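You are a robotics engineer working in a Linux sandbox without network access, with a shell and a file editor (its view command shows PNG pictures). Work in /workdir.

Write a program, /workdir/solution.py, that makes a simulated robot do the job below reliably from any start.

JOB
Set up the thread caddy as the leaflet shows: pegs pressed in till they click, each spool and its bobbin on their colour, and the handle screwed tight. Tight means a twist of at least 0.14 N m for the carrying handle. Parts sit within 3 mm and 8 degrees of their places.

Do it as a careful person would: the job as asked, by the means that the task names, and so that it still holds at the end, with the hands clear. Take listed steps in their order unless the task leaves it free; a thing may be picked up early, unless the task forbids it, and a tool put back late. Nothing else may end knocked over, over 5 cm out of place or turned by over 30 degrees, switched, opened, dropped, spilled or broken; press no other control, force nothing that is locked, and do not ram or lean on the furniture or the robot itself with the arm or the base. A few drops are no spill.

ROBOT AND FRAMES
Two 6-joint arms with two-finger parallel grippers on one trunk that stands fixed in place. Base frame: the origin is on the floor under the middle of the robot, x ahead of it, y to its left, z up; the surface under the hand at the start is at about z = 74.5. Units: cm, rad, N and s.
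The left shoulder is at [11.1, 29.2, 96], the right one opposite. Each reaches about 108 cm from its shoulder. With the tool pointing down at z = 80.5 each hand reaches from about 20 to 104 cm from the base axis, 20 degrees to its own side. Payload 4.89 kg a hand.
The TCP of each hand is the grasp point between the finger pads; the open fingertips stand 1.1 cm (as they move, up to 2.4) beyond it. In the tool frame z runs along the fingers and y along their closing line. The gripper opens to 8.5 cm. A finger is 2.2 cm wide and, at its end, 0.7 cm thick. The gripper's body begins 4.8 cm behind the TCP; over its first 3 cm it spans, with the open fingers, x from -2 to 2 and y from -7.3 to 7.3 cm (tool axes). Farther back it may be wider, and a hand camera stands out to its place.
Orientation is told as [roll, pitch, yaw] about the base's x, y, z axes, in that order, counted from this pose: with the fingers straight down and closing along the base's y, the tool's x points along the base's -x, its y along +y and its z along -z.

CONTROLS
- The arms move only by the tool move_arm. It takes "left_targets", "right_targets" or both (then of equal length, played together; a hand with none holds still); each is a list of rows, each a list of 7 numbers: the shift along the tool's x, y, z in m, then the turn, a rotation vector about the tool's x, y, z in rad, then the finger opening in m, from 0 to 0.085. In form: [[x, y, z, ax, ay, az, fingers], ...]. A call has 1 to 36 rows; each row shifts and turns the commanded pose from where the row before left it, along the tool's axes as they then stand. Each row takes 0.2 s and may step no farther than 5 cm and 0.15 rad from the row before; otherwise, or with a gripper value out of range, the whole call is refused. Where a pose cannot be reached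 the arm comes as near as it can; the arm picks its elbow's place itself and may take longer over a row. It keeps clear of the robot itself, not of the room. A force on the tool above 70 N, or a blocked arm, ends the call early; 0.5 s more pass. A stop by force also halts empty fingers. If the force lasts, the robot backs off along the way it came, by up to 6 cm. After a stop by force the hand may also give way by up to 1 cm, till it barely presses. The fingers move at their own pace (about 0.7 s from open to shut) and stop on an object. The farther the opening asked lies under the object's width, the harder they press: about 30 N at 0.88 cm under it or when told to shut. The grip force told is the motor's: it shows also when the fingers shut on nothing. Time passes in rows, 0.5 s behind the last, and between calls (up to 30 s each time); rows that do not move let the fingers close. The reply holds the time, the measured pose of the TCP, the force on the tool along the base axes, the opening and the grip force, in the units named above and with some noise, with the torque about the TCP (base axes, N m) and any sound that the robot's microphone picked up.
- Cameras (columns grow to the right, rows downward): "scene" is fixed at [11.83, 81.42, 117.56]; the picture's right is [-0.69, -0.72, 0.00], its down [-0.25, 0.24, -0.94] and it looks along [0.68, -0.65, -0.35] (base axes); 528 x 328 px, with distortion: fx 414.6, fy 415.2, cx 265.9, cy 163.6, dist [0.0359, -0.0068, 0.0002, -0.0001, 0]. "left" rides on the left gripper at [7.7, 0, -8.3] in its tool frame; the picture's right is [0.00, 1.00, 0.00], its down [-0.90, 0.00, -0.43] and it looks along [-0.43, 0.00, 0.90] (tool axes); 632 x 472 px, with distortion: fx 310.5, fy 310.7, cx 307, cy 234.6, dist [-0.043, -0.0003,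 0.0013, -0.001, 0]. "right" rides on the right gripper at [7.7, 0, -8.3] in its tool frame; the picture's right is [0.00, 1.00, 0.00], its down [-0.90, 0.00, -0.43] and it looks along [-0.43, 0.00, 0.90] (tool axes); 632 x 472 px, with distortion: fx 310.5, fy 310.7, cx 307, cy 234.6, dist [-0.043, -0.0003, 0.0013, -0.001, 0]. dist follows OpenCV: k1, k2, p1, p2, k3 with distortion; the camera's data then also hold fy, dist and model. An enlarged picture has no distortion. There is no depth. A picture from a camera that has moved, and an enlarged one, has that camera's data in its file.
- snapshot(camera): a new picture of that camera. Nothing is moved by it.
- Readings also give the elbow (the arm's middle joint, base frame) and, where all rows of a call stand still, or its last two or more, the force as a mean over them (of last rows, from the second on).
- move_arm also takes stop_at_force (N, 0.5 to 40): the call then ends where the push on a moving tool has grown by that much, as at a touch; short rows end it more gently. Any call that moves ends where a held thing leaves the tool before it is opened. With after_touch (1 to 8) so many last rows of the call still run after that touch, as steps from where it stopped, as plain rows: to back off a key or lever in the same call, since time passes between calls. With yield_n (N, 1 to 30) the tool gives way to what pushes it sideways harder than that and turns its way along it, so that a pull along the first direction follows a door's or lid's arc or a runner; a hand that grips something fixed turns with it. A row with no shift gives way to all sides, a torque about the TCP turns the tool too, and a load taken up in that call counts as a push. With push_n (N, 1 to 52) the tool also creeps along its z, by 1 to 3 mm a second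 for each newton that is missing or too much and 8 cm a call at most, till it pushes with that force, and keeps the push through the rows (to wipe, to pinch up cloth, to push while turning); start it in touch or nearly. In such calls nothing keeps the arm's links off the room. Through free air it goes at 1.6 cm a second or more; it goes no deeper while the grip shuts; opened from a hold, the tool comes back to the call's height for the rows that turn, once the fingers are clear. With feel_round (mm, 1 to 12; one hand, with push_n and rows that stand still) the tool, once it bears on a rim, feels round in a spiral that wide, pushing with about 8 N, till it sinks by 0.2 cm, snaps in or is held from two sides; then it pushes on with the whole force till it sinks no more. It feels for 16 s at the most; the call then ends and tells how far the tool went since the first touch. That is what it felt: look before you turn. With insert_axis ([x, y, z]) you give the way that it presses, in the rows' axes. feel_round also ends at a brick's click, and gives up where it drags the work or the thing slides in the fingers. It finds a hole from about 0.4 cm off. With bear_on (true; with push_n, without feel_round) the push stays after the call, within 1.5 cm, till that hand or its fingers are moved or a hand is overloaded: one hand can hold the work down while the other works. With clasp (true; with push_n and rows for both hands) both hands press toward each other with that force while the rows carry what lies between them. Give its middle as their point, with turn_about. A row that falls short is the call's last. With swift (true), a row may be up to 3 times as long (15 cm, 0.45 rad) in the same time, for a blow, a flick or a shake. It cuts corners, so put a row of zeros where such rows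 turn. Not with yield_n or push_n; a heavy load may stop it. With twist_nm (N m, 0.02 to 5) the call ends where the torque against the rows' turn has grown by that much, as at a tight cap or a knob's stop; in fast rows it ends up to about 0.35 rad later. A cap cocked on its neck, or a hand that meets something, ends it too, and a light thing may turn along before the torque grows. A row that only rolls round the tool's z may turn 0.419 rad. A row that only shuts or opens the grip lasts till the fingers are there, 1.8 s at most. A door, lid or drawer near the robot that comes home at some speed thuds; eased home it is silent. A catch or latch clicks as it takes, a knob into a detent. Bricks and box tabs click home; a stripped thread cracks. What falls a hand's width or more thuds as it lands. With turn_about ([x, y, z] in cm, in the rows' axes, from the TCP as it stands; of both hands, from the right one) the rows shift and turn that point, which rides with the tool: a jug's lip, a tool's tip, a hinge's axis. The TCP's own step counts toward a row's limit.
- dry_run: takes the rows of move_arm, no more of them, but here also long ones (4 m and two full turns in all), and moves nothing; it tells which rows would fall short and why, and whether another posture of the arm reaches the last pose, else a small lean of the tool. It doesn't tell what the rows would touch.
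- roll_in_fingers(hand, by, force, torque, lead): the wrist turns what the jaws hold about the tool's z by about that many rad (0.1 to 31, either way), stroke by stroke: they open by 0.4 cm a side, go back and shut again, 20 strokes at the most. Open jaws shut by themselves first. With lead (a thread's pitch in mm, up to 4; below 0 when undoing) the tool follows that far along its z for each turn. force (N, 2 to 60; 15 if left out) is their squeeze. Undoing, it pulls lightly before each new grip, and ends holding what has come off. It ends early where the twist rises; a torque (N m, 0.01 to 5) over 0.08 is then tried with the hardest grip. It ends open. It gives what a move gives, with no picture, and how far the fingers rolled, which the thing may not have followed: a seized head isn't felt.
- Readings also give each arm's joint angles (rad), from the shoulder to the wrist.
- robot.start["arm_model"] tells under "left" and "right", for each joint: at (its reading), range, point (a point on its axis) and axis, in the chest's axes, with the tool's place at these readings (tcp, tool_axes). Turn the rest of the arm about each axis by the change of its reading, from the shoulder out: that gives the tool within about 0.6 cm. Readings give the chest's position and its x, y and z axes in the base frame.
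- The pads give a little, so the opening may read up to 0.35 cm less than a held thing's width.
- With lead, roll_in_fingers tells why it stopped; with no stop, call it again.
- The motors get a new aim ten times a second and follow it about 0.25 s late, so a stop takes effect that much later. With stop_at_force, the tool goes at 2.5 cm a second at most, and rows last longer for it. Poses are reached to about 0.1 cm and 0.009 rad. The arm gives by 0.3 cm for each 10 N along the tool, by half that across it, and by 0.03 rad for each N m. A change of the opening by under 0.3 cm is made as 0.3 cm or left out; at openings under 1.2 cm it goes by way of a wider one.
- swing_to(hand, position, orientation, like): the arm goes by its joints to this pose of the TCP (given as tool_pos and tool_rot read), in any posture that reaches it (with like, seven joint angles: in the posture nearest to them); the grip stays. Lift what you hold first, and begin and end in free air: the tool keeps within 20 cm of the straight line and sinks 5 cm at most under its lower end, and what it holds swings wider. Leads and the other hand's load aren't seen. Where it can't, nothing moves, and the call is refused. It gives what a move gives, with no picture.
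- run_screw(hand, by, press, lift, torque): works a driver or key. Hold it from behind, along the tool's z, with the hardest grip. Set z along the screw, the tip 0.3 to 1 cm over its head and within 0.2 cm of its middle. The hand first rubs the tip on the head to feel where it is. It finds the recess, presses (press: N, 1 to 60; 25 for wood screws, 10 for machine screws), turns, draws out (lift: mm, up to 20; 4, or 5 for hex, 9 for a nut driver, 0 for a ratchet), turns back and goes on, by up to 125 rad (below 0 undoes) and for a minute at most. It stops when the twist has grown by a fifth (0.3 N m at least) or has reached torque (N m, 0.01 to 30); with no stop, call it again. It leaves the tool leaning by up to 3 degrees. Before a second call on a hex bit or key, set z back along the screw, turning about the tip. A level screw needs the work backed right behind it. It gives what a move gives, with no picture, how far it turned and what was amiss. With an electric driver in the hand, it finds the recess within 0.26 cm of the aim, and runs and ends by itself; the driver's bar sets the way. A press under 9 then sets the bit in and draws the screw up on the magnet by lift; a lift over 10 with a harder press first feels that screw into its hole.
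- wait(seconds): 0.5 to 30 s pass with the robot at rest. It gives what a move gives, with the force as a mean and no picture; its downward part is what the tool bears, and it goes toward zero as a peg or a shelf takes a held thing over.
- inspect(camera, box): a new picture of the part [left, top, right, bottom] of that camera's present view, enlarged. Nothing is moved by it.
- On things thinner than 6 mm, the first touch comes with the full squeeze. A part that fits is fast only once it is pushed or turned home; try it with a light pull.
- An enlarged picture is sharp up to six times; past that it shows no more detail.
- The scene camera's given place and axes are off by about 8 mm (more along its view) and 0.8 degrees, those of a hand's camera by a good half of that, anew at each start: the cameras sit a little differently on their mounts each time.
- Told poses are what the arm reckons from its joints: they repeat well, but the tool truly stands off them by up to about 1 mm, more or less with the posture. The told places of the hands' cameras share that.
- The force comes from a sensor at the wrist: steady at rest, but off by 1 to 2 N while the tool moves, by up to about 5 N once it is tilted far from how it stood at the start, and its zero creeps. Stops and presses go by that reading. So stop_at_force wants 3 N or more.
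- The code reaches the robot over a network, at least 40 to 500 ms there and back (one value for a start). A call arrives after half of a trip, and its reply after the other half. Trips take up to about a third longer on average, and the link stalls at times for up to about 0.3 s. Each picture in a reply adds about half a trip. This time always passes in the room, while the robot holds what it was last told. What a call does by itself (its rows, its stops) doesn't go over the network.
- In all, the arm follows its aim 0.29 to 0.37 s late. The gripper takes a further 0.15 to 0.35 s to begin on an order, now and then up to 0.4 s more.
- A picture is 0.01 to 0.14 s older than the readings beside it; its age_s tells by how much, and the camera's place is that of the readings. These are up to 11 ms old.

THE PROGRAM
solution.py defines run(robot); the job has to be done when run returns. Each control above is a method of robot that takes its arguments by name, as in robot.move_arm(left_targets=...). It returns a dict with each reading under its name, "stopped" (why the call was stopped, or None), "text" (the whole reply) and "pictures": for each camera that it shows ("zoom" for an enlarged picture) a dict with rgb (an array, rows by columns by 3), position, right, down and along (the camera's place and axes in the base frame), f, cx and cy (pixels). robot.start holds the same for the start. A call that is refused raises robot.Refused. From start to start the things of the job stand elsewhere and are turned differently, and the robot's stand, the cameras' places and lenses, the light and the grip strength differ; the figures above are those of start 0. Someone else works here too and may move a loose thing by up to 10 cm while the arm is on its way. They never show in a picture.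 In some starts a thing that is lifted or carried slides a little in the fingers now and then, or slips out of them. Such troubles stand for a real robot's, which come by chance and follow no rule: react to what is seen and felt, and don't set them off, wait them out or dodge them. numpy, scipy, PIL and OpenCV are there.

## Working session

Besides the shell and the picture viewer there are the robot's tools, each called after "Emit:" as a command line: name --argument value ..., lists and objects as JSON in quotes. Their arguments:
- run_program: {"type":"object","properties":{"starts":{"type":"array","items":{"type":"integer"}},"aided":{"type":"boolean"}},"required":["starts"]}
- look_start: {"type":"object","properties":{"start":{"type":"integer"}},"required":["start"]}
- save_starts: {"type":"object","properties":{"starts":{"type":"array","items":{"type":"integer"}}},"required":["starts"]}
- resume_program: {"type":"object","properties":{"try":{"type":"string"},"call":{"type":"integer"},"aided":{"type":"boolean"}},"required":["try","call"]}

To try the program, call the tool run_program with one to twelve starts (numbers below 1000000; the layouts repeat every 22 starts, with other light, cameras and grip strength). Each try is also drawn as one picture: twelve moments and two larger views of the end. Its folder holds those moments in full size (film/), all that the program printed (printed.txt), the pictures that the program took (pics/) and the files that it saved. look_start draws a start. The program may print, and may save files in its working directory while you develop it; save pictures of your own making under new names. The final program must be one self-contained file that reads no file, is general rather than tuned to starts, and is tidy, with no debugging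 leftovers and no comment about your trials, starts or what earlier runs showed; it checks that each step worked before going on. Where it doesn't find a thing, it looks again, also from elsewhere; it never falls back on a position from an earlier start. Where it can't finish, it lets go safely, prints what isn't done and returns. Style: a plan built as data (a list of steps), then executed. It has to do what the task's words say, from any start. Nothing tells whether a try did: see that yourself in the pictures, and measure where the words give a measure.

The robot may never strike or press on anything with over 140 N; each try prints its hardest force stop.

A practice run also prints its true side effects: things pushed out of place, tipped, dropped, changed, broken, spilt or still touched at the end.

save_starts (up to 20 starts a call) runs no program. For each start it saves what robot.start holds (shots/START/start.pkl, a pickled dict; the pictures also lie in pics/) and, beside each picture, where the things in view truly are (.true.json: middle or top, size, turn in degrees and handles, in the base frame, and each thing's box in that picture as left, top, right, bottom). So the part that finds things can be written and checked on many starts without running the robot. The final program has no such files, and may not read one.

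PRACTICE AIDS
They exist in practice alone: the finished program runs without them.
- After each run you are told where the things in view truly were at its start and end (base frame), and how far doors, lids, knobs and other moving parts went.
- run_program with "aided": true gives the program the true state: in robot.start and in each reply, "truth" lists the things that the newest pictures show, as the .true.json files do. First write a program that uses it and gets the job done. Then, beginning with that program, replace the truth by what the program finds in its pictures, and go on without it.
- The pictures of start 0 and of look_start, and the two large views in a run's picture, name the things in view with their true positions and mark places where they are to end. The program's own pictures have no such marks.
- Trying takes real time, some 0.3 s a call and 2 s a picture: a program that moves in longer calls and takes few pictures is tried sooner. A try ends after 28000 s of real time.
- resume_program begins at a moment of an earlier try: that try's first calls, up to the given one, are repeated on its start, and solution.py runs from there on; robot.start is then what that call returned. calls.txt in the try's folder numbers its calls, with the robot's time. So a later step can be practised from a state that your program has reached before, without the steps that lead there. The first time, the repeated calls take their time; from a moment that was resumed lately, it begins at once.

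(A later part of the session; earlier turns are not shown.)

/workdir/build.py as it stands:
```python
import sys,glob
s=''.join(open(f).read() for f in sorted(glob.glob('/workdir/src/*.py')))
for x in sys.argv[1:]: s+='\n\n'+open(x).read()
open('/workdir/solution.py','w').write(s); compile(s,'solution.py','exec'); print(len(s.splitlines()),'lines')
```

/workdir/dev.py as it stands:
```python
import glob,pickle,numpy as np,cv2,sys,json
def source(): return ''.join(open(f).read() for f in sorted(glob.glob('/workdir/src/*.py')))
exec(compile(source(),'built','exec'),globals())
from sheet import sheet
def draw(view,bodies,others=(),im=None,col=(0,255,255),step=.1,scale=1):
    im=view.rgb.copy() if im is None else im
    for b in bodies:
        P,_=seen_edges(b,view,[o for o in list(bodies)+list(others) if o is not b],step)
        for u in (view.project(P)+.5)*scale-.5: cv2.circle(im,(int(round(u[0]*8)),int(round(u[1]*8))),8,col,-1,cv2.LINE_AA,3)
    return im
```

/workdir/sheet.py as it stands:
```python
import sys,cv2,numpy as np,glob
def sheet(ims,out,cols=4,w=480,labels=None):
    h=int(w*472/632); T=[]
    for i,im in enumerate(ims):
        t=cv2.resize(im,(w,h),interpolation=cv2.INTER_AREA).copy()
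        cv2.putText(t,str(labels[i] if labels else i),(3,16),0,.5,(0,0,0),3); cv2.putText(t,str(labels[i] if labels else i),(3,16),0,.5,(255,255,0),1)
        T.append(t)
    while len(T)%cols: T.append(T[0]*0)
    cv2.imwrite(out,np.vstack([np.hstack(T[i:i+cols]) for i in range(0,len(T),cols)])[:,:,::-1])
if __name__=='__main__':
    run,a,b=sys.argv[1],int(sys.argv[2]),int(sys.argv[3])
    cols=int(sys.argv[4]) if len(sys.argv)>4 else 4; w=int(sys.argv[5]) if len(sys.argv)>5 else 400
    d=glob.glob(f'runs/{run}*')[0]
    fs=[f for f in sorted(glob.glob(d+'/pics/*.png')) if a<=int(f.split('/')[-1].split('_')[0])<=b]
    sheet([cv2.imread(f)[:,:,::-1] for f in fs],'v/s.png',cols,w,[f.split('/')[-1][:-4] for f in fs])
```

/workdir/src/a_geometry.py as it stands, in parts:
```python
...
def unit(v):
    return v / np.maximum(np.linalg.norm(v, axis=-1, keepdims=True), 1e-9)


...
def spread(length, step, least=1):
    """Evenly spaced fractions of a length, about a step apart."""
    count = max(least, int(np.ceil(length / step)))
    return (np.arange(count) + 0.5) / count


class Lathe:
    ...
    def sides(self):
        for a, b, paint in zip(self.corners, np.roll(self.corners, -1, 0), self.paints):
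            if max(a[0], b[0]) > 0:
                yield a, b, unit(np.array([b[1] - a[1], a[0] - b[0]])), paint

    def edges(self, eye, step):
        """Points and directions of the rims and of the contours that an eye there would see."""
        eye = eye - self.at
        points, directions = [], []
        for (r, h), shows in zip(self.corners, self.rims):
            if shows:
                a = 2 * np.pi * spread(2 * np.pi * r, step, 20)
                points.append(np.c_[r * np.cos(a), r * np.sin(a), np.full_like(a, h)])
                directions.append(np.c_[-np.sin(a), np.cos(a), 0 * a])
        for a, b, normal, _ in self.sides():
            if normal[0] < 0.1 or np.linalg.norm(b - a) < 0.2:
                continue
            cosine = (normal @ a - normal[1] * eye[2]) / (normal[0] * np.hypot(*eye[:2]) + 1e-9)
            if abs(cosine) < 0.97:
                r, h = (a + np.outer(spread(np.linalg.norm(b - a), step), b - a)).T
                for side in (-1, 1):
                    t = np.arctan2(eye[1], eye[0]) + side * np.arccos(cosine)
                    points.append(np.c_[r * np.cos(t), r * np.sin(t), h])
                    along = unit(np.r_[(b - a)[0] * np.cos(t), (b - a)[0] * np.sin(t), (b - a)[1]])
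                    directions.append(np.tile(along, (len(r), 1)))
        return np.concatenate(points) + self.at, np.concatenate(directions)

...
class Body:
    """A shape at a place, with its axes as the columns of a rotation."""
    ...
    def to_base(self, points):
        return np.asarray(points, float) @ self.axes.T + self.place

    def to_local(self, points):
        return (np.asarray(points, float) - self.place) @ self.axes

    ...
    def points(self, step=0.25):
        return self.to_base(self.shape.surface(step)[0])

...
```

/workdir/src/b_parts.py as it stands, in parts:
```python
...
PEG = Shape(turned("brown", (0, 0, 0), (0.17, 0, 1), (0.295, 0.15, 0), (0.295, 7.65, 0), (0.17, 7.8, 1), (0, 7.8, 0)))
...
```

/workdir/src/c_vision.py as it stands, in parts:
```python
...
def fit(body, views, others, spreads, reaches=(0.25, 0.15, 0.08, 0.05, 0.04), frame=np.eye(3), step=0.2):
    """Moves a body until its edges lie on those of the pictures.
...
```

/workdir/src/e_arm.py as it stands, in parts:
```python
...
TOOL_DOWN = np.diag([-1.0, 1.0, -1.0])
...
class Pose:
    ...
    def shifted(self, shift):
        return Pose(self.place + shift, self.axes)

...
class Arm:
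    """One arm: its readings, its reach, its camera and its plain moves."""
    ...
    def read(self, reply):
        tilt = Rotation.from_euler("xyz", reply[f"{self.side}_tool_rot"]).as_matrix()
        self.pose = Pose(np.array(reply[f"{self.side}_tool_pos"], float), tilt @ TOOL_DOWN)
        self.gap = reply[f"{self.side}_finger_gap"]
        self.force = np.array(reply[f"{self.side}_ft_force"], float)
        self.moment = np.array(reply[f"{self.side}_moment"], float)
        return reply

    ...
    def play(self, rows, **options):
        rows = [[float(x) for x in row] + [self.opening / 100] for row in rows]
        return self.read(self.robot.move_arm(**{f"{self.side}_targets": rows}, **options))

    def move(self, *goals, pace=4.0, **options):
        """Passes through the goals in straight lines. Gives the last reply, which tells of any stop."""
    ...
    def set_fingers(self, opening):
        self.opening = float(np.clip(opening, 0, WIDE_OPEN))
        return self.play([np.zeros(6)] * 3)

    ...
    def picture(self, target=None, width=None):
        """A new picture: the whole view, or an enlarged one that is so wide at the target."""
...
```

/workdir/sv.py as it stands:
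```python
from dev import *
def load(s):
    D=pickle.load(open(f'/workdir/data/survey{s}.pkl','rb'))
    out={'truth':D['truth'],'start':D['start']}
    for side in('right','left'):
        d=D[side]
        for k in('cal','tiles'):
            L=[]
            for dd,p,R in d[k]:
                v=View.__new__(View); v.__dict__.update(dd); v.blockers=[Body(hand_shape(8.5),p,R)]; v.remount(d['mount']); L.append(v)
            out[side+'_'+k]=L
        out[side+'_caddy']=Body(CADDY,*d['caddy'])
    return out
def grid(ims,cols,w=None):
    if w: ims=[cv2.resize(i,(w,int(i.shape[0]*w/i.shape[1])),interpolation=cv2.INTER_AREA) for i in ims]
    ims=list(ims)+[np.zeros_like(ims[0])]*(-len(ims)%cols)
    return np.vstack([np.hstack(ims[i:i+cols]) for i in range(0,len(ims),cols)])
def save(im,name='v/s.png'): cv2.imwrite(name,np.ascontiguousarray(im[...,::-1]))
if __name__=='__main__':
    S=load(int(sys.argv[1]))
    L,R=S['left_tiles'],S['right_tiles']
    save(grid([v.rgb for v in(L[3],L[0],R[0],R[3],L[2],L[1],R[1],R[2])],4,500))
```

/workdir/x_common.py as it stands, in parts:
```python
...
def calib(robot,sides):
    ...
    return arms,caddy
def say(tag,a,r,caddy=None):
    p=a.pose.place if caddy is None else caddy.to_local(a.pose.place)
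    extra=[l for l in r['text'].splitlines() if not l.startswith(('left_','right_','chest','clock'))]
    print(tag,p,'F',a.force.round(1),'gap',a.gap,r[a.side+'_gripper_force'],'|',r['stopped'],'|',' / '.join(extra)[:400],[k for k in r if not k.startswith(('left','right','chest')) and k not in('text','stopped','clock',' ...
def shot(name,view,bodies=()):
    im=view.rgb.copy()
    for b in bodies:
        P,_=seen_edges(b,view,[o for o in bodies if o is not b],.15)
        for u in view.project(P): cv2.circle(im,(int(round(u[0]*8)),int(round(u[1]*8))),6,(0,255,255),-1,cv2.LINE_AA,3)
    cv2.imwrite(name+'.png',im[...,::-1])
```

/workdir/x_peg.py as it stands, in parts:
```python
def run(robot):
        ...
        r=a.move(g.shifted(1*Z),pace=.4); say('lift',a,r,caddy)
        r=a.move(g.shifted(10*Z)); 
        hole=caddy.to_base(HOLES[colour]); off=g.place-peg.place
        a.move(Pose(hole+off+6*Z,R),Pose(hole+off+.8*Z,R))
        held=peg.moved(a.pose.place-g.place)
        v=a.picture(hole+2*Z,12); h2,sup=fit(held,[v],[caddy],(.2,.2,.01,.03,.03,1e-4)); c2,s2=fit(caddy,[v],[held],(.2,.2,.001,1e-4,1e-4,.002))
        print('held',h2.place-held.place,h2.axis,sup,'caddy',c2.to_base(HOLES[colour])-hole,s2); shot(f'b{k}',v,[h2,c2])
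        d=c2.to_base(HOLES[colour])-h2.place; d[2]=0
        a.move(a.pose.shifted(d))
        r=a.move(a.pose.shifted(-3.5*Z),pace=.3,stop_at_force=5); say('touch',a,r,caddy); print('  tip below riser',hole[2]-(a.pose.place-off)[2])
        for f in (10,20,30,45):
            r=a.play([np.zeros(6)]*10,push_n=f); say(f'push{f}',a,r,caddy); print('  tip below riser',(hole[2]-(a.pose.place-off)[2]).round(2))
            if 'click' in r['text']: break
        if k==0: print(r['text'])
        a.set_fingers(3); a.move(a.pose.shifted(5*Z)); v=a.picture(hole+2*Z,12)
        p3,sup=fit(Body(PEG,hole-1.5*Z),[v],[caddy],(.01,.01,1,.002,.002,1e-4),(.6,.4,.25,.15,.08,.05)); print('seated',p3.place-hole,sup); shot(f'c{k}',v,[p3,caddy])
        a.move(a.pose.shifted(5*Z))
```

Emit:
run_program --starts '[0]' --aided true

```text
start 0: the program ran to its end; ended at 141 s after 73 calls; force stops 0; side effects: none; picture: runs/011_start0/film.png
truly, at the start (base frame, cm): red spool middle [65.6, 53.8, 77.4], turned -105.0 degrees; red bobbin middle [59.4, -19.9, 75.1], turned -117.0 degrees; yellow spool middle [60.0, 54.2, 77.4], turned 124.0 degrees; yellow bobbin middle [62.2, -12.4, 75.8], turned 118.0 degrees; green spool middle [71.4, 51.2, 77.4], turned 126.0 degrees; green bobbin middle [81.9, -25.2, 75.8], turned -22.0 degrees; blue spool middle [75.4, 31.3, 77.4], turned -14.0 degrees; blue bobbin middle [66.3, -24.1, 75.8], turned -115.0 degrees; purple spool middle [68.2, 31.7, 77.4], turned 20.0 degrees; purple bobbin middle [75.6, -11.8, 75.8], turned 33.0 degrees; pincushion middle [87.6, 50.7, 77.2], turned 143.0 degrees; thimble middle [89.6, -7.6, 76.4], turned -127.0 degrees; tape measure middle [87.4, -15.2, 76.3], turned 137.0 degrees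; spool peg middle [62.6, 20.5, 79.4], turned -85.0 degrees; spool peg middle [63.0, 16.0, 79.4], turned -85.0 degrees; spool peg middle [63.3, 11.5, 79.4], turned -85.0 degrees
truly, at the end (base frame, cm): red spool middle [65.6, 53.8, 77.4], turned -105.0 degrees; red bobbin middle [59.4, -19.9, 75.1], turned -117.0 degrees; yellow spool middle [60.1, 54.2, 77.4], turned 124.0 degrees; yellow bobbin middle [62.2, -12.4, 75.8], turned 118.0 degrees; green spool middle [71.4, 51.2, 77.4], turned 126.0 degrees; green bobbin middle [81.9, -25.2, 75.8], turned -22.0 degrees; blue spool middle [75.4, 31.3, 77.4], turned -14.0 degrees; blue bobbin middle [66.3, -24.2, 75.8], turned -115.0 degrees; purple spool middle [68.2, 31.7, 77.4], turned 20.0 degrees; purple bobbin middle [75.6, -11.8, 75.8], turned 33.0 degrees; pincushion middle [87.6, 50.7, 77.2], turned 143.0 degrees; thimble middle [89.6, -7.6, 76.4], turned -127.0 degrees; tape measure middle [87.4, -15.2, 76.3], turned 137.0 degrees; spool peg middle [81.8, 24.7, 82.0], turned -86.0 degrees; spool peg middle [88.8, 21.9, 75.5], turned -131.0 degrees; spool peg middle [89.0, 11.7, 76.4], turned 24.0 degrees
tool changed by as much as was asked; the commanded pose now lies on the row's line, as far along as the tool got ['stopped in row 6 (left hand)']
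  tip below riser 0.06195272335786228
push10 [-0.06  5.92 11.33] F [1.2 0.5 8.8] gap 0.61 28.0 | None | left joints allow a turn about the tool's z of: [3.142, -2.793] []
  tip below riser 0.06
push20 [-0.01  5.9  10.39] F [-0.1  0.9 17.1] gap 0.61 28.4 | None | left joints allow a turn about the tool's z of: [3.142, -2.793] []
  tip below riser 1.0
push30 [0.1  5.89 8.08] F [ 2.9  0.8 16.9] gap 0.56 27.9 | None | left joints allow a turn about the tool's z of: [3.142, -2.793] []
  tip below riser 3.31
push45 [0.14 5.86 6.24] F [-3.4  2.  45.9] gap 0.56 28.1 | None | left joints allow a turn about the tool's z of: [3.142, -2.793] []
  tip below riser 5.15
seated [ 0.    0.01 -1.5 ] 0.20210567116737366
peg [ 0.13  0.01 -0.  ] [-0.01  0.    1.  ] 0.9559928774833679
grip [-19.25   0.02   7.81] F [0.3 0.1 0.5] gap 0.61 27.9 | None | left joints allow a turn about the tool's z of: [3.316, -2.618] []
lift [-19.26   0.02   8.81] F [ 0.1 -0.1 -0.1] gap 0.61 28.0 | None | left joints allow a turn about the tool's z of: [3.316, -2.618] []
held [0.29 0.06 0.  ] [-0.   -0.01  1.  ] 0.7621712684631348 caddy [ 0.04  0.06 -0.  ] 0.9666745662689209
touch [-0.26  0.05 11.31] F [0.8 0.1 1.2] gap 0.61 28.1 | stopped in row 6 (left hand): the force on the tool changed by as much as was asked; the commanded pose now lies on the row's line, as far along as the tool got | left joints allow a turn about the tool's z of: [3.316, -2.793] / stopped in row 6 (left hand): the force on the tool changed by as much as was asked; the commanded pose now lies on the row's line, as far along as the tool got ['stopped in row 6 (left hand)']
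  tip below riser 0.03222647646310861
push10 [-0.22  0.01 11.3 ] F [-0.7  0.6  9.1] gap 0.61 27.3 | None | left joints allow a turn about the tool's z of: [3.316, -2.793] []
  tip below riser 0.04
push20 [-0.22  0.06 10.32] F [ 0.3 -0.1 14.6] gap 0.61 28.1 | None | left joints allow a turn about the tool's z of: [3.316, -2.793] []
  tip below riser 1.02
push30 [-0.14  0.05  7.17] F [ 0.6  1.  14.6] gap 0.61 27.9 | None | left joints allow a turn about the tool's z of: [3.316, -2.793] []
  tip below riser 4.17
push45 [-0.09  0.03  6.71] F [-7.   3.5 44.7] gap 0.61 28.4 | None | left joints allow a turn about the tool's z of: [3.316, -2.793] []
  tip below riser 4.63
seated [ 0.   -0.01 -1.93] 0.31575682759284973
```

```bash
cd /workdir && head -c 3500 runs/011_start0/printed.txt | cut -c1-260; cat > sh.py <<'EOF'
import sys,glob,cv2
from sheet import sheet
d=sorted(glob.glob(f'runs/{sys.argv[1]}*'))[0]
fs=[f for p in sys.argv[4:] for f in sorted(glob.glob(f'{d}/{p}.png'))]
sheet([cv2.imread(f)[:,:,::-1] for f in fs],'v/s.png',int(sys.argv[2]),int(sys.argv[3]),[f.split('/')[-1][:-4] for f in fs])
EOF
python sh.py 011 3 560 'a?' 'b?' 'c?'
```

```text
[82.59 13.07 75.2 ] 0.0814120971177044
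peg [0.02 0.   0.01] [ 0. -0.  1.] 0.903847336769104
grip [-19.29   9.     7.77] F [0.2 0.5 0.5] gap 0.61 27.8 | None | left joints allow a turn about the tool's z of: [3.142, -2.793] []
lift [-19.31   9.     8.73] F [0.1 0.1 0. ] gap 0.61 28.6 | None | left joints allow a turn about the tool's z of: [3.142, -2.793] []
held [ 0.23 -0.    0.  ] [0.01 0.01 1.  ] 0.8688267469406128 caddy [0.03 0.04 0.  ] 0.9668371677398682
touch [-0.16 11.62 10.52] F [-0.1 -0.1 -3.7] gap 0.61 27.8 | stopped in row 8 (left hand): the force on the tool changed by as much as was asked; the commanded pose now lies on the row's line, as far along as the tool got | left joints allow a turn about the t
  tip below riser 0.7744898636354947
push10 [ 0.02 11.63 10.3 ] F [-0.5  0.4 11.3] gap 0.61 28.1 | None | left joints allow a turn about the tool's z of: [3.142, -2.793] []
  tip below riser 0.99
push20 [ 0.05 11.62  9.31] F [ 0.1  0.2 15.2] gap 0.61 28.9 | None | left joints allow a turn about the tool's z of: [3.142, -2.793] []
  tip below riser 1.98
push30 [ 0.04 11.62  6.26] F [-2.8  1.3 18.6] gap 0.61 28.3 | None | left joints allow a turn about the tool's z of: [3.142, -2.793] []
  tip below riser 5.03
push45 [ 0.05 11.61  6.25] F [-10.    2.3  44.6] gap 0.61 28.4 | None | left joints allow a turn about the tool's z of: [3.142, -2.793] []
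  tip below riser 5.04
clock: 60.2
left_tool_pos: [81.69, 24.64, 81.45]
left_tool_rot: [0.002, -0.005, 0.082]
left_ft_force: [-10.0, 2.3, 44.6]
left_mean force: [-9.12, 2.19, 40.9]
left_moment: [-0.04, 0.47, -0.01]
left_finger_gap: 0.61
left_gripper_force: 28.4
left_joint angles: [0.052, 0.852, 0.0, 1.211, 2.065, 1.573, 0.134]
left_elbow: [37.89, 39.6, 124.0]
right_tool_pos: [41.69, -51.91, 109.91]
right_tool_rot: [0.005, -0.002, -0.005]
right_ft_force: [-0.2, 0.0, -0.5]
right_mean force: [-0.09, -0.09, -0.52]
right_moment: [0.0, -0.03, 0.0]
right_finger_gap: 8.51
right_gripper_force: 0.0
right_joint angles: [-0.642, -0.347, 0.0, 1.965, 1.616, 1.566, -0.637]
right_elbow: [-5.2, -32.78, 136.01]
left joints allow a turn about the tool's z of: [3.142, -2.793]
chest position: [-0.11, -0.02, 96.01]
chest axes: [[1.0, 0.0, 0.0014], [0.0, 1.0, 0.0003], [-0.0014, -0.0003, 1.0]]
seated [ 0.    0.04 -0.91] 0.8376654386520386
peg [ 0.05  0.   -0.  ] [-0. -0.  1.] 0.924595296382904
grip [-19.22   4.56   7.86] F [ 0.1 -0.2  0.5] gap 0.61 28.1 | None | left joints allow a turn about the tool's z of: [3.316, -2.618] []
lift [-19.22   4.55   8.78] F [ 0.  -0.1 -0.1] gap 0.61 27.8 | None | left joints allow a turn about the tool's z of: [3.316, -2.618] []
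held [0.17 0.06 0.  ] [ 0.01 -0.01  1.  ] 0.7307451963424683 caddy [0.06 0.06 0.  ] 0.9162070751190186
touch [-0.12  5.94 11.33] F [0.7 0.2 1.4] gap 0.61 28.1 | stopped in row 6 (left hand): the force on the tool changed by as much as was asked; the commanded pose now lies on the row's line, as far along as the tool got | left joints allow a turn about the tool
  tip below riser 0.06195272335786228
push10 [-0.06  5.92
```

View /workdir/v/s.png

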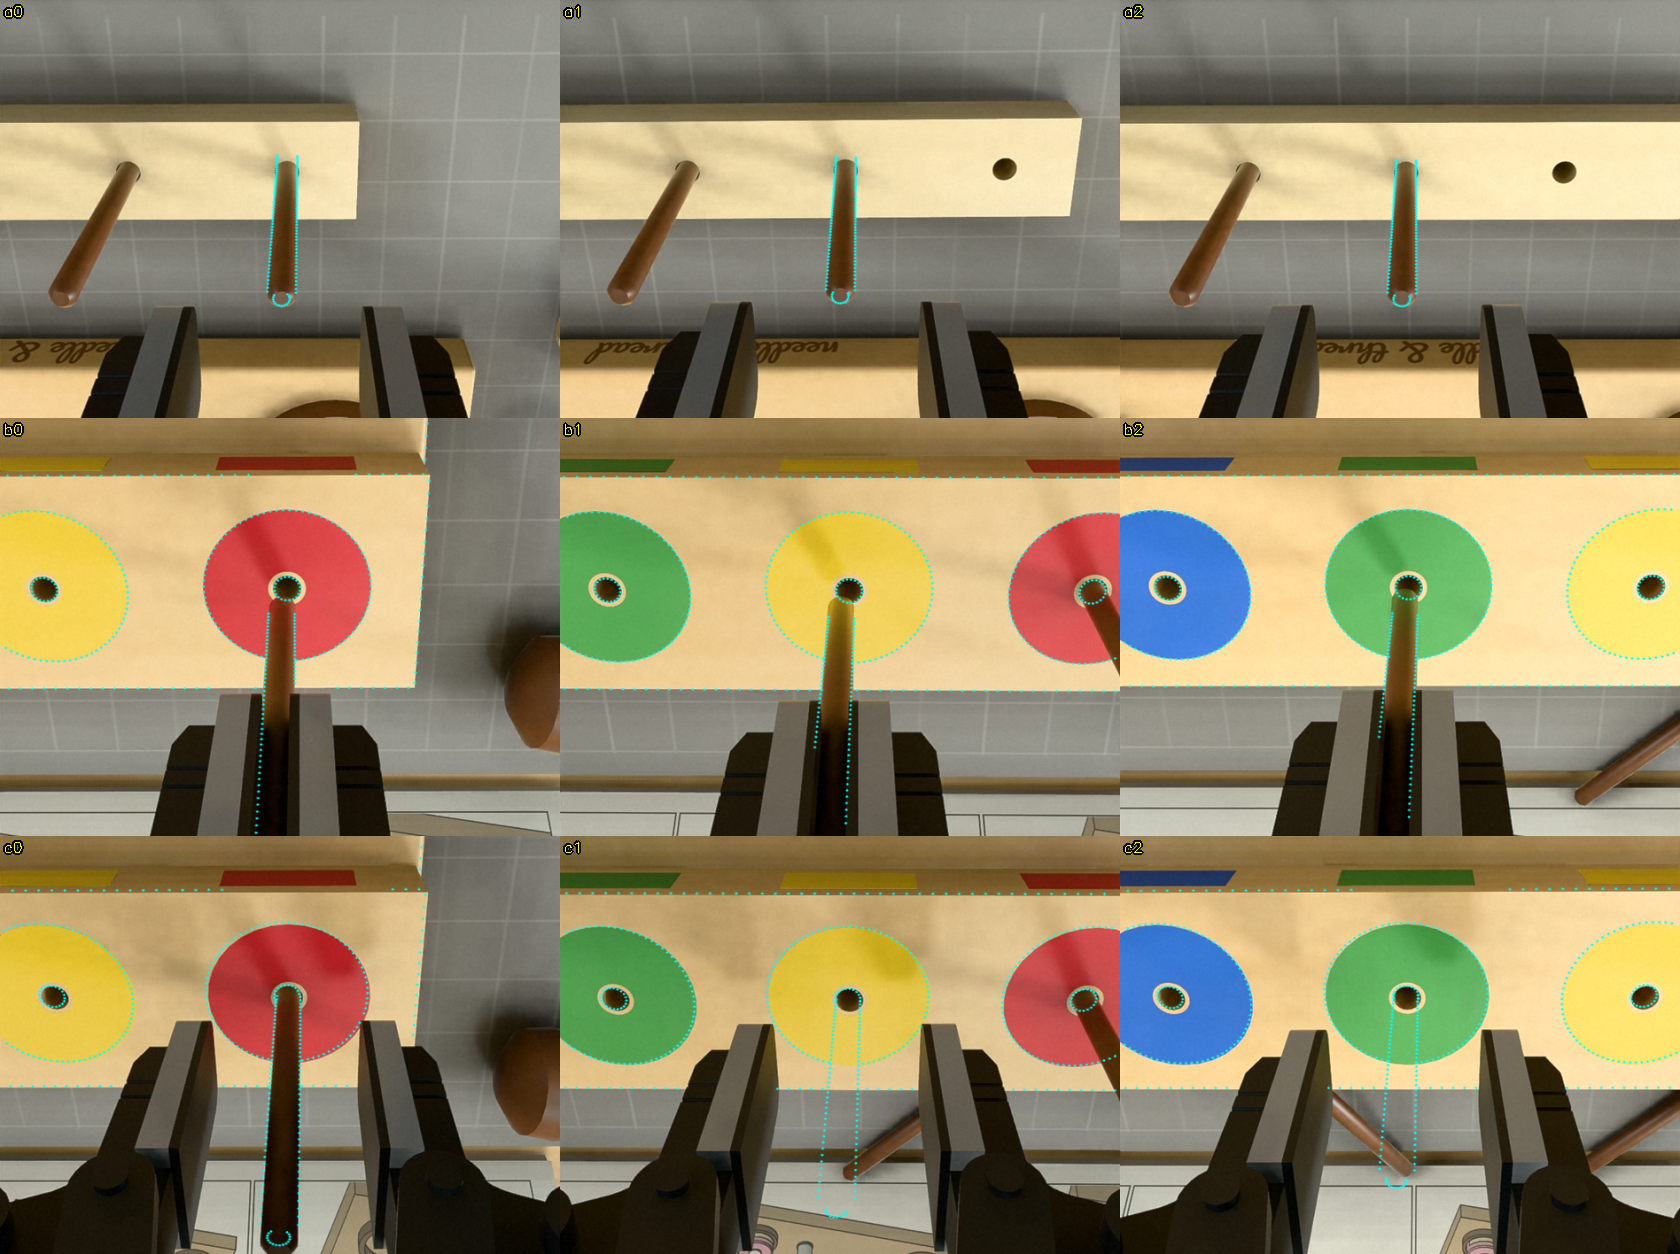

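```bash
cd /workdir && python - <<'EOF'
import re
s=open('src/a_geometry.py').read()
old=s[s.index("        for (r, h), shows in zip(self.corners, self.rims):"):s.index("        for a, b, normal, _ in self.sides():\n            if normal[0] < 0.1")]
new='''        normals = unit((np.roll(self.corners, -1, 0) - self.corners)[:, ::-1] * [1, -1])
        for (r, h), shows, before, after in zip(self.corners, self.rims, np.roll(normals, 1, 0), normals):
            if r > 0:
                a = 2 * np.pi * spread(2 * np.pi * r, step, 20)
                to_eye = np.c_[eye[0] * np.cos(a) + eye[1] * np.sin(a) - r, np.full_like(a, eye[2] - h)]
                a = a[shows | ((to_eye @ before) * (to_eye @ after) < 0)]
                points.append(np.c_[r * np.cos(a), r * np.sin(a), np.full_like(a, h)])
                directions.append(np.c_[-np.sin(a), np.cos(a), 0 * a])
'''
s=s.replace(old,new); open('src/a_geometry.py','w').write(s)
s=open('x_common.py').read()
s=s[:s.index('def say')]+'''def say(tag,a,r,caddy=None):
    p=a.pose.place if caddy is None else caddy.to_local(a.pose.place)
    extra=[l for l in r['text'].splitlines() if not l.startswith(('left','right','chest','clock','stopped in'))]
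    print(tag,p,'F',a.force.round(1),'M',a.moment,'gap',a.gap,r[a.side+'_gripper_force'],'|',(r['stopped'] or '')[:50],'|',' / '.join(extra)[:300])
'''+s[s.index('def shot'):]
open('x_common.py','w').write(s)
s=open('x_peg.py').read()
i=s.index("        for f in (10,20")
s=s[:i]+'''        r=a.play([np.zeros(6)]*6,push_n=8); say('push8',a,r,caddy); depth=hole[2]-(a.pose.place-off)[2]; print('depth',depth)
        if depth<.5: return
        a.set_fingers(3); a.move(a.pose.shifted(4*Z)); v=a.picture(hole+3*Z,14)
        p3,sup=fit(Body(PEG,hole-depth*Z),[v],[caddy],(.01,.01,.3,.02,.02,1e-4)); print('in',p3.place-hole,p3.axis,sup)
        a.set_fingers(0); top=p3.to_base([0,0,7.8]); side=(0,.35,0)[k]*R[:,1]
        a.move(Pose(top+side+3*Z,R)); r=a.move(a.pose.shifted(-1.2*Z),pace=.2,stop_at_force=5); say('top',a,r,caddy); print('tip',a.pose.place[2]-top[2])
        for f in (10,15,20,25,30,35,45):
            r=a.play([np.zeros(6)]*6,push_n=f); say(f'push{f}',a,r,caddy)
            if 'click' in r['text']: print([k for k in r if not k.startswith(('left','right','chest'))]); break
        a.move(a.pose.shifted(1*Z)); a.set_fingers(3);  v=a.picture(hole+3*Z,14)
        p3,sup=fit(Body(PEG,hole-1.5*Z),[v],[caddy],(.01,.01,1,.002,.002,1e-4),(.6,.4,.25,.15,.08,.05)); print('seated',p3.place-hole,sup); shot(f'c{k}',v,[p3,caddy])
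        a.move(a.pose.shifted(5*Z))
'''
s=s.replace("        a.move(a.pose.shifted(d))\n","")
open('x_peg.py','w').write(s)
EOF
python build.py x_common.py x_peg.py
```

```text
718 lines
```

Emit:
run_program --starts '[0]' --aided true

```text
start 0: the program ran to its end; ended at 153 s after 83 calls; force stops 0; side effects: caddy peg3 is still touched; picture: runs/012_start0/film.png
truly, at the start (base frame, cm): red spool middle [65.6, 53.8, 77.4], turned -105.0 degrees; red bobbin middle [59.4, -19.9, 75.1], turned -117.0 degrees; yellow spool middle [60.0, 54.2, 77.4], turned 124.0 degrees; yellow bobbin middle [62.2, -12.4, 75.8], turned 118.0 degrees; green spool middle [71.4, 51.2, 77.4], turned 126.0 degrees; green bobbin middle [81.9, -25.2, 75.8], turned -22.0 degrees; blue spool middle [75.4, 31.3, 77.4], turned -14.0 degrees; blue bobbin middle [66.3, -24.1, 75.8], turned -115.0 degrees; purple spool middle [68.2, 31.7, 77.4], turned 20.0 degrees; purple bobbin middle [75.6, -11.8, 75.8], turned 33.0 degrees; pincushion middle [87.6, 50.7, 77.2], turned 143.0 degrees; thimble middle [89.6, -7.6, 76.4], turned -127.0 degrees; tape measure middle [87.4, -15.2, 76.3], turned 137.0 degrees; spool peg middle [62.6, 20.5, 79.4], turned -85.0 degrees; spool peg middle [63.0, 16.0, 79.4], turned -85.0 degrees; spool peg middle [63.3, 11.5, 79.4], turned -85.0 degrees
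truly, at the end (base frame, cm): red spool middle [65.6, 53.8, 77.4], turned -105.0 degrees; red bobbin middle [59.4, -19.9, 75.1], turned -117.0 degrees; yellow spool middle [60.0, 54.2, 77.4], turned 124.0 degrees; yellow bobbin middle [62.2, -12.4, 75.8], turned 118.0 degrees; green spool middle [71.4, 51.2, 77.4], turned 126.0 degrees; green bobbin middle [81.9, -25.2, 75.8], turned -22.0 degrees; blue spool middle [75.4, 31.3, 77.4], turned -14.0 degrees; blue bobbin middle [66.3, -24.1, 75.8], turned -115.0 degrees; purple spool middle [68.2, 31.7, 77.4], turned 20.0 degrees; purple bobbin middle [75.6, -11.8, 75.8], turned 33.0 degrees; pincushion middle [87.6, 50.7, 77.2], turned 143.0 degrees; thimble middle [89.6, -7.6, 76.4], turned -127.0 degrees; tape measure middle [87.4, -15.2, 76.3], turned 137.0 degrees; spool peg middle [81.6, 24.7, 81.5], turned -86.0 degrees; spool peg middle [82.1, 18.8, 81.5], turned -84.0 degrees; spool peg middle [82.4, 13.2, 82.9], turned -85.0 degrees
1 12.5 ] F [ 0.5  0.  25.6] M [-0.03  0.02  0.  ] gap 0.0 19.7 |  | 
push30 [ 0.24 11.5  12.48] F [ 0.6  0.1 29. ] M [-0.04 -0.01  0.01] gap 0.0 20.0 |  | 
push35 [ 0.25 11.51 12.47] F [ 1.3 -0.6 34.3] M [-0.03  0.02  0.01] gap 0.0 19.5 |  | 
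push45 [ 0.42 11.46 12.44] F [ 2.  -0.5 44.8] M [-0.12 -0.01  0.  ] gap 0.0 19.6 |  | 
seated [ 0.   -0.01 -1.28] 0.8994954228401184
peg [ 0.06  0.01 -0.01] [-0.02  0.    1.  ] 0.91092848777771
grip [-19.23   4.49   7.79] F [0.  0.  0.5] M [0.01 0.   0.01] gap 0.61 27.9 |  | 
lift [-19.2    4.51   8.73] F [0.2 0.1 0.1] M [ 0.    0.03 -0.02] gap 0.61 27.9 |  | 
held [-0.14 -0.06 -0.  ] [0.01 0.01 1.  ] 0.9268172979354858 caddy [ 0.04  0.02 -0.  ] 0.9029121994972229
touch [ 0.02  5.87 10.4 ] F [ 1.3  0.  -0.3] M [-0.06 -0.02  0.02] gap 0.61 28.3 | stopped in row 9 (left hand): the force on the too | 
  tip below riser 0.9267055266394522
push8 [ 0.02  5.86 10.32] F [-0.1 -0.8  7.1] M [-0.06 -0.03  0.01] gap 0.61 28.0 |  | 
depth 1.0067055266394505
in [-0.03  0.01 -1.14] [0.01 0.01 1.  ] 0.9577047824859619
top [ 0.05  6.2  13.07] F [ 0.3 -0.2  1.1] M [0.   0.04 0.01] gap 0.0 24.8 | stopped in row 6 (left hand): the force on the too | 
tip 2.57678912372576
push10 [ 0.07  6.17 13.04] F [0.2 0.6 9.5] M [-0.09  0.05  0.01] gap 0.0 24.0 |  | 
push15 [ 0.11  6.13 12.58] F [ 0.   0.  10.7] M [-0.05  0.04  0.01] gap 0.0 24.2 |  | heard: snap
push20 [ 0.13  6.14 12.56] F [ 0.3  0.5 19.5] M [-0.07  0.08  0.01] gap 0.0 24.1 |  | 
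push25 [ 0.2   6.18 12.56] F [ 0.1  0.1 25.1] M [-0.07  0.06  0.  ] gap 0.0 24.3 |  | 
push30 [ 0.25  6.19 12.55] F [ 0.4  0.3 30. ] M [-0.08  0.07  0.  ] gap 0.0 24.5 |  | 
push35 [ 0.3   6.14 12.56] F [ 0.6  0.8 33.6] M [-0.07  0.08  0.  ] gap 0.0 24.1 |  | 
push45 [ 0.38  6.08 12.53] F [ 0.6  1.  44.6] M [-0.14  0.    0.01] gap 0.0 24.3 |  | 
seated [-0.   -0.03 -1.43] 0.43101027607917786
peg [ 0.15  0.04 -0.01] [-0.02  0.    1.  ] 0.9059616327285767
grip [-19.25   0.07   7.79] F [0.6 0.2 0.3] M [-0.07  0.08  0.01] gap 0.61 28.6 |  | 
lift [-19.23   0.04   8.76] F [ 0.1 -0.1  0. ] M [ 0.    0.   -0.01] gap 0.61 28.0 |  | 
held [-0.15  0.04 -0.  ] [0.   0.01 1.  ] 0.8700405359268188 caddy [ 0.01  0.03 -0.  ] 0.9013411998748779
touch [-0.12  0.13 11.29] F [0.7 0.3 1.6] M [-0.04  0.02  0.01] gap 0.61 27.9 | stopped in row 6 (left hand): the force on the too | 
  tip below riser 0.034875224802320304
push8 [-0.1   0.12 11.28] F [-0.8  0.7  7.8] M [0.   0.13 0.01] gap 0.61 28.5 |  | 
depth 0.04487522480231121
```

```bash
cd /workdir && head -n 16 runs/012_start0/printed.txt | cut -c1-200; python sh.py 012 3 560 'b?' 'c?'
```

```text
[82.58 13.07 75.2 ] 0.08065244348241318
peg [0.04 0.01 0.  ] [-0. -0.  1.] 0.9057698845863342
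grip [-19.21   8.97   7.76] F [ 0.1 -0.1  0.5] M [0.01 0.01 0.  ] gap 0.61 27.8 |  | 
lift [-19.2    8.96   8.76] F [ 0.   0.2 -0.4] M [-0.02  0.01 -0.01] gap 0.61 28.6 |  | 
held [ 0.03 -0.03 -0.  ] [-0. -0.  1.] 0.8187892436981201 caddy [0.02 0.04 0.  ] 0.9655937552452087
touch [ 0.11 11.57 10.53] F [ 0.3  1.  -4. ] M [0.02 0.05 0.  ] gap 0.61 28.3 | stopped in row 8 (left hand): the force on the too | 
  tip below riser 0.7565758024607305
push8 [ 0.09 11.54 10.35] F [-0.3  2.4  8.1] M [0.1  0.05 0.  ] gap 0.61 27.9 |  | 
depth 0.9365758024607373
in [-0.02  0.03 -0.92] [ 0.   -0.01  1.  ] 0.9243661761283875
top [ 0.02 11.61 13.12] F [ 0.1 -0.1  1.5] M [-0.02  0.03 -0.01] gap 0.0 20.0 | stopped in row 7 (left hand): the force on the too | 
tip 2.4118483346927064
push10 [ 0.06 11.61 13.09] F [ 0.3 -0.1  9.6] M [-0.01  0.04 -0.01] gap 0.0 20.0 |  | 
push15 [ 0.06 11.59 13.04] F [ 0.2  0.1 14.7] M [-0.05  0.02  0.01] gap 0.0 19.7 |  | 
push20 [ 0.09 11.57 12.56] F [-0.1 -0.1 13.1] M [ 0.   -0.02  0.  ] gap 0.0 19.3 |  | heard: snap
push25 [ 0.24 11.51 12.5 ] F [ 0.5  0.  25.6] M [-0.03  0.02  0.  ] gap 0.0 19.7 |  | 
```

View /workdir/v/s.png

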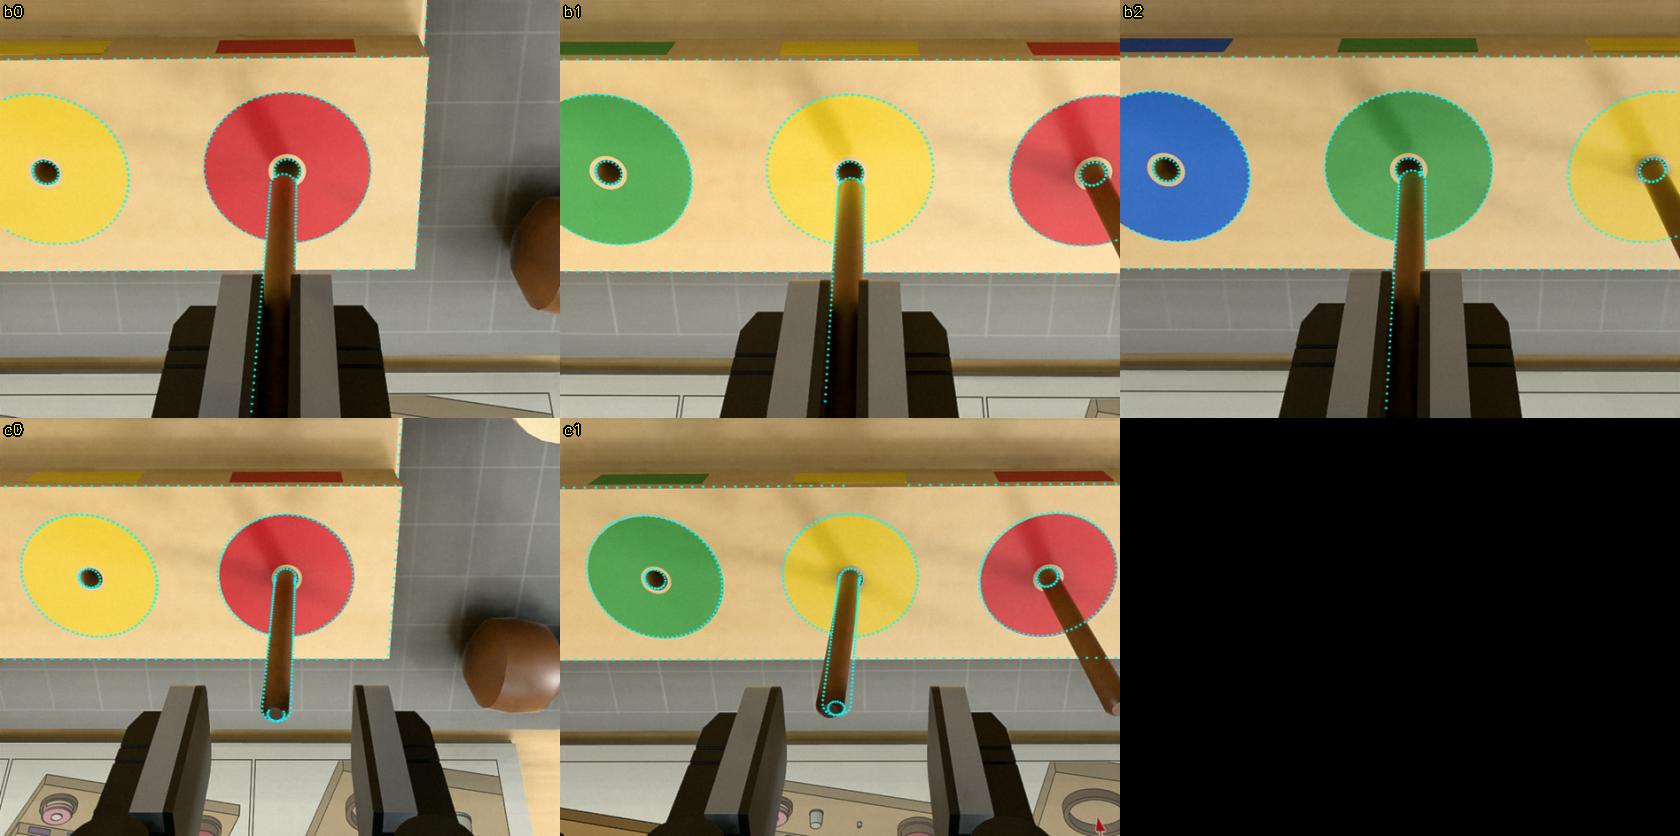

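```bash
cd /workdir
cat > x_pos.py <<'EOF'
import pickle
def run(robot):
    a=Arm(robot,'left'); rng=np.random.default_rng(0); log=[]
    a.move(Pose(np.array([75,25,100.]),TOOL_DOWN))
    def step(d,n=1,still=0,**o):
        rows=[np.r_[d/n/100,0,0,0]]*n+[np.zeros(6)]*still
        a.play(rows,**o); log.append((d,n,still,a.pose.place,a.pose.axes))
    step(np.zeros(3))
    for size in (3,.3,.1,.04):
        for k in range(14):
            d=unit(rng.normal(size=3))*size
            step(d,1,0)
            if k%2: step(np.zeros(3),3)
    for k in range(8):
        step(np.array([0,0,1.5]),5,0,stop_at_force=5); step(np.array([0,0,-1.5]),1)
    pickle.dump(log,open('log.pkl','wb'))
EOF
python build.py x_pos.py
```

```text
656 lines
```

Emit:
run_program --starts '[0]' --aided true

```text
start 0: the program ran to its end; ended at 144 s after 102 calls; force stops 0; side effects: none; picture: runs/013_start0/film.png
truly, at the start (base frame, cm): red spool middle [65.6, 53.8, 77.4], turned -105.0 degrees; red bobbin middle [59.4, -19.9, 75.1], turned -117.0 degrees; yellow spool middle [60.0, 54.2, 77.4], turned 124.0 degrees; yellow bobbin middle [62.2, -12.4, 75.8], turned 118.0 degrees; green spool middle [71.4, 51.2, 77.4], turned 126.0 degrees; green bobbin middle [81.9, -25.2, 75.8], turned -22.0 degrees; blue spool middle [75.4, 31.3, 77.4], turned -14.0 degrees; blue bobbin middle [66.3, -24.1, 75.8], turned -115.0 degrees; purple spool middle [68.2, 31.7, 77.4], turned 20.0 degrees; purple bobbin middle [75.6, -11.8, 75.8], turned 33.0 degrees; pincushion middle [87.6, 50.7, 77.2], turned 143.0 degrees; thimble middle [89.6, -7.6, 76.4], turned -127.0 degrees; tape measure middle [87.4, -15.2, 76.3], turned 137.0 degrees; spool peg middle [62.6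, 20.5, 79.4], turned -85.0 degrees; spool peg middle [63.0, 16.0, 79.4], turned -85.0 degrees; spool peg middle [63.3, 11.5, 79.4], turned -85.0 degrees
truly, at the end (base frame, cm): red spool middle [65.6, 53.8, 77.4], turned -105.0 degrees; red bobbin middle [59.4, -19.9, 75.1], turned -117.0 degrees; yellow spool middle [60.0, 54.2, 77.4], turned 124.0 degrees; yellow bobbin middle [62.2, -12.4, 75.8], turned 118.0 degrees; green spool middle [71.4, 51.2, 77.4], turned 126.0 degrees; green bobbin middle [81.9, -25.2, 75.8], turned -22.0 degrees; blue spool middle [75.4, 31.3, 77.4], turned -14.0 degrees; blue bobbin middle [66.3, -24.1, 75.8], turned -115.0 degrees; purple spool middle [68.2, 31.7, 77.4], turned 20.0 degrees; purple bobbin middle [75.6, -11.8, 75.8], turned 33.0 degrees; pincushion middle [87.6, 50.7, 77.2], turned 143.0 degrees; thimble middle [89.6, -7.6, 76.4], turned -127.0 degrees; tape measure middle [87.4, -15.2, 76.3], turned 137.0 degrees; spool peg middle [62.6, 20.5, 79.4], turned -85.0 degrees; spool peg middle [63.0, 16.0, 79.4], turned -85.0 degrees; spool peg middle [63.3, 11.5, 79.4], turned -85.0 degrees
```

```bash
cd /workdir && python - <<'EOF'
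from dev import *
np.set_printoptions(precision=2,suppress=True,linewidth=150,sign=' ')
L=pickle.load(open('runs/013_start0/log.pkl','rb'))
R=TOOL_DOWN; c=L[0][3].copy()
out=[]
for d,n,s,p,A in L:
    c=c+R@d
    out.append(f"{np.linalg.norm(d):.2f} {(R@d)} e{(p-c)} r{(Rotation.from_matrix(A@R.T).as_rotvec()*1000).round(0).astype(int)}")
for o in out[:12]+out[22:34]+out[43:55]+out[64:76]+out[-10:]: print(o)
EOF
```

```text
0.00 [ 0.  0.  0.] e[ 0.  0.  0.] r[ 0  0  0]
3.00 [-0.57 -0.6  -2.89] e[ 0.04  0.03  0.02] r[ 0  0  0]
3.00 [-0.48 -2.45 -1.66] e[-0.02 -0.    0.03] r[ 2  0  0]
0.00 [ 0.  0.  0.] e[ 0.02 -0.01 -0.01] r[ 0  0  0]
3.00 [-2.22  1.62  1.2 ] e[ 0.    0.02 -0.01] r[-2 -2  0]
3.00 [ 2.69 -1.32 -0.09] e[ 0.    0.01 -0.  ] r[ 0  2  0]
0.00 [ 0.  0.  0.] e[ 0.01  0.02 -0.  ] r[ 0  0  0]
3.00 [ 2.64 -0.25  1.41] e[ 0.01  0.02 -0.05] r[ 0  2  0]
3.00 [ 2.27 -1.69  0.98] e[ 0.02 -0.   -0.06] r[ 0  0  0]
0.00 [ 0.  0.  0.] e[-0.01 -0.01 -0.04] r[ 0  0  0]
3.00 [-1.09  2.77  0.34] e[ 0.05  0.01  0.01] r[-2 -2  0]
3.00 [-2.63 -1.28 -0.68] e[ 0.03  0.   -0.04] r[ 0 -2  0]
0.30 [-0.26  0.15 -0.05] e[ 0.01  0.02  0.02] r[ 0  0  0]
0.30 [ 0.04  0.18 -0.24] e[ 0.03  0.07 -0.05] r[ 0  0  0]
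0.00 [ 0.  0.  0.] e[ 0.03  0.06 -0.05] r[ 0  0  0]
0.30 [-0.24  0.17 -0.05] e[ 0.02  0.02  0.  ] r[ 0  0  0]
0.30 [ 0.26 -0.   -0.14] e[ 0.06  0.01  0.04] r[ 0  0  0]
0.00 [ 0.  0.  0.] e[ 0.05  0.01  0.03] r[ 0  0  0]
0.30 [ 0.27  0.08 -0.09] e[-0.01  0.01  0.01] r[ 0  0  0]
0.30 [-0.14 -0.23  0.13] e[ 0.07  0.02 -0.03] r[ 0  0  0]
0.00 [ 0.  0.  0.] e[ 0.07  0.03 -0.03] r[ 0  0  0]
0.30 [ 0.06 -0.16 -0.24] e[ 0.03 -0.   -0.02] r[ 0  0  0]
0.30 [ 0.23  0.15  0.12] e[ 0.03  0.06 -0.04] r[ 0  0  0]
0.00 [ 0.  0.  0.] e[ 0.04  0.05 -0.04] r[ 0  0  0]
0.10 [ 0.08  0.04 -0.04] e[ 0.02  0.05 -0.07] r[ 0  0  0]
0.10 [-0.06 -0.03 -0.07] e[-0.    0.02  0.01] r[ 0  0  0]
0.00 [ 0.  0.  0.] e[-0.01  0.02  0.  ] r[ 0  0  0]
0.10 [ 0.02  0.09  0.03] e[ 0.03 -0.01 -0.02] r[ 0  0  0]
0.10 [ 0.06  0.02 -0.08] e[ 0.03  0.03 -0.01] r[ 0  0  0]
0.00 [ 0.  0.  0.] e[ 0.01 -0.    0.02] r[ 0  0  0]
0.10 [-0.01 -0.04  0.09] e[ 0.04  0.03  0.01] r[ 0  0  0]
0.10 [ 0.08  0.03 -0.06] e[-0.04  0.01 -0.05] r[ 0  0  0]
0.00 [ 0.  0.  0.] e[-0.04  0.01 -0.04] r[ 0  0  0]
0.10 [ 0.01 -0.08 -0.06] e[ 0.01  0.01  0.03] r[ 0  0  0]
0.10 [ 0.08 -0.04 -0.04] e[ 0.   -0.01 -0.05] r[ 0  0  0]
0.00 [ 0.  0.  0.] e[ 0.    0.   -0.05] r[ 0  0  0]
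0.04 [ 0.04  0.01  0.01] e[ 0.06  0.01  0.03] r[ 0  0  0]
0.04 [ 0.03 -0.03 -0.01] e[ 0.03  0.03  0.04] r[ 0  0  0]
0.00 [ 0.  0.  0.] e[ 0.03  0.03  0.04] r[ 0  0  0]
0.04 [-0.01  0.04  0.  ] e[ 0.05 -0.    0.03] r[ 0  0  0]
0.04 [-0.02  0.03 -0.02] e[-0.02  0.05 -0.06] r[ 0  0  0]
0.00 [ 0.  0.  0.] e[-0.02  0.05 -0.06] r[ 0  0  0]
0.04 [ 0.04  0.02 -0.01] e[ 0.04  0.04 -0.07] r[ 0  0  0]
0.04 [-0.02  0.02 -0.02] e[ 0.06  0.01 -0.03] r[ 0  0  0]
0.00 [ 0.  0.  0.] e[ 0.06  0.01 -0.04] r[ 0  0  0]
0.04 [-0.01 -0.01  0.04] e[ 0.06  0.02 -0.07] r[ 0  0  0]
0.04 [ 0.   -0.02 -0.03] e[ 0.06  0.04 -0.04] r[ 0  0  0]
0.00 [ 0.  0.  0.] e[ 0.06  0.04 -0.04] r[ 0  0  0]
1.50 [ 0.   0.  -1.5] e[ 0.04  0.02 -0.04] r[ 0  0  0]
1.50 [ 0.   0.   1.5] e[ 0.01  0.02 -0.03] r[ 0  0  0]
1.50 [ 0.   0.  -1.5] e[ 0.03  0.03 -0.02] r[ 0  0  0]
1.50 [ 0.   0.   1.5] e[ 0.03  0.04 -0.05] r[ 0  0  0]
1.50 [ 0.   0.  -1.5] e[ 0.05  0.01 -0.01] r[ 0  0  0]
1.50 [ 0.   0.   1.5] e[ 0.03  0.05 -0.05] r[ 0  0  0]
1.50 [ 0.   0.  -1.5] e[ 0.08  0.02 -0.01] r[ 0  0  0]
1.50 [ 0.   0.   1.5] e[ 0.03  0.06 -0.05] r[ 0  0  0]
1.50 [ 0.   0.  -1.5] e[ 0.07  0.02  0.02] r[ 0  0  0]
1.50 [ 0.   0.   1.5] e[ 0.04  0.02 -0.04] r[ 0  0  0]
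```

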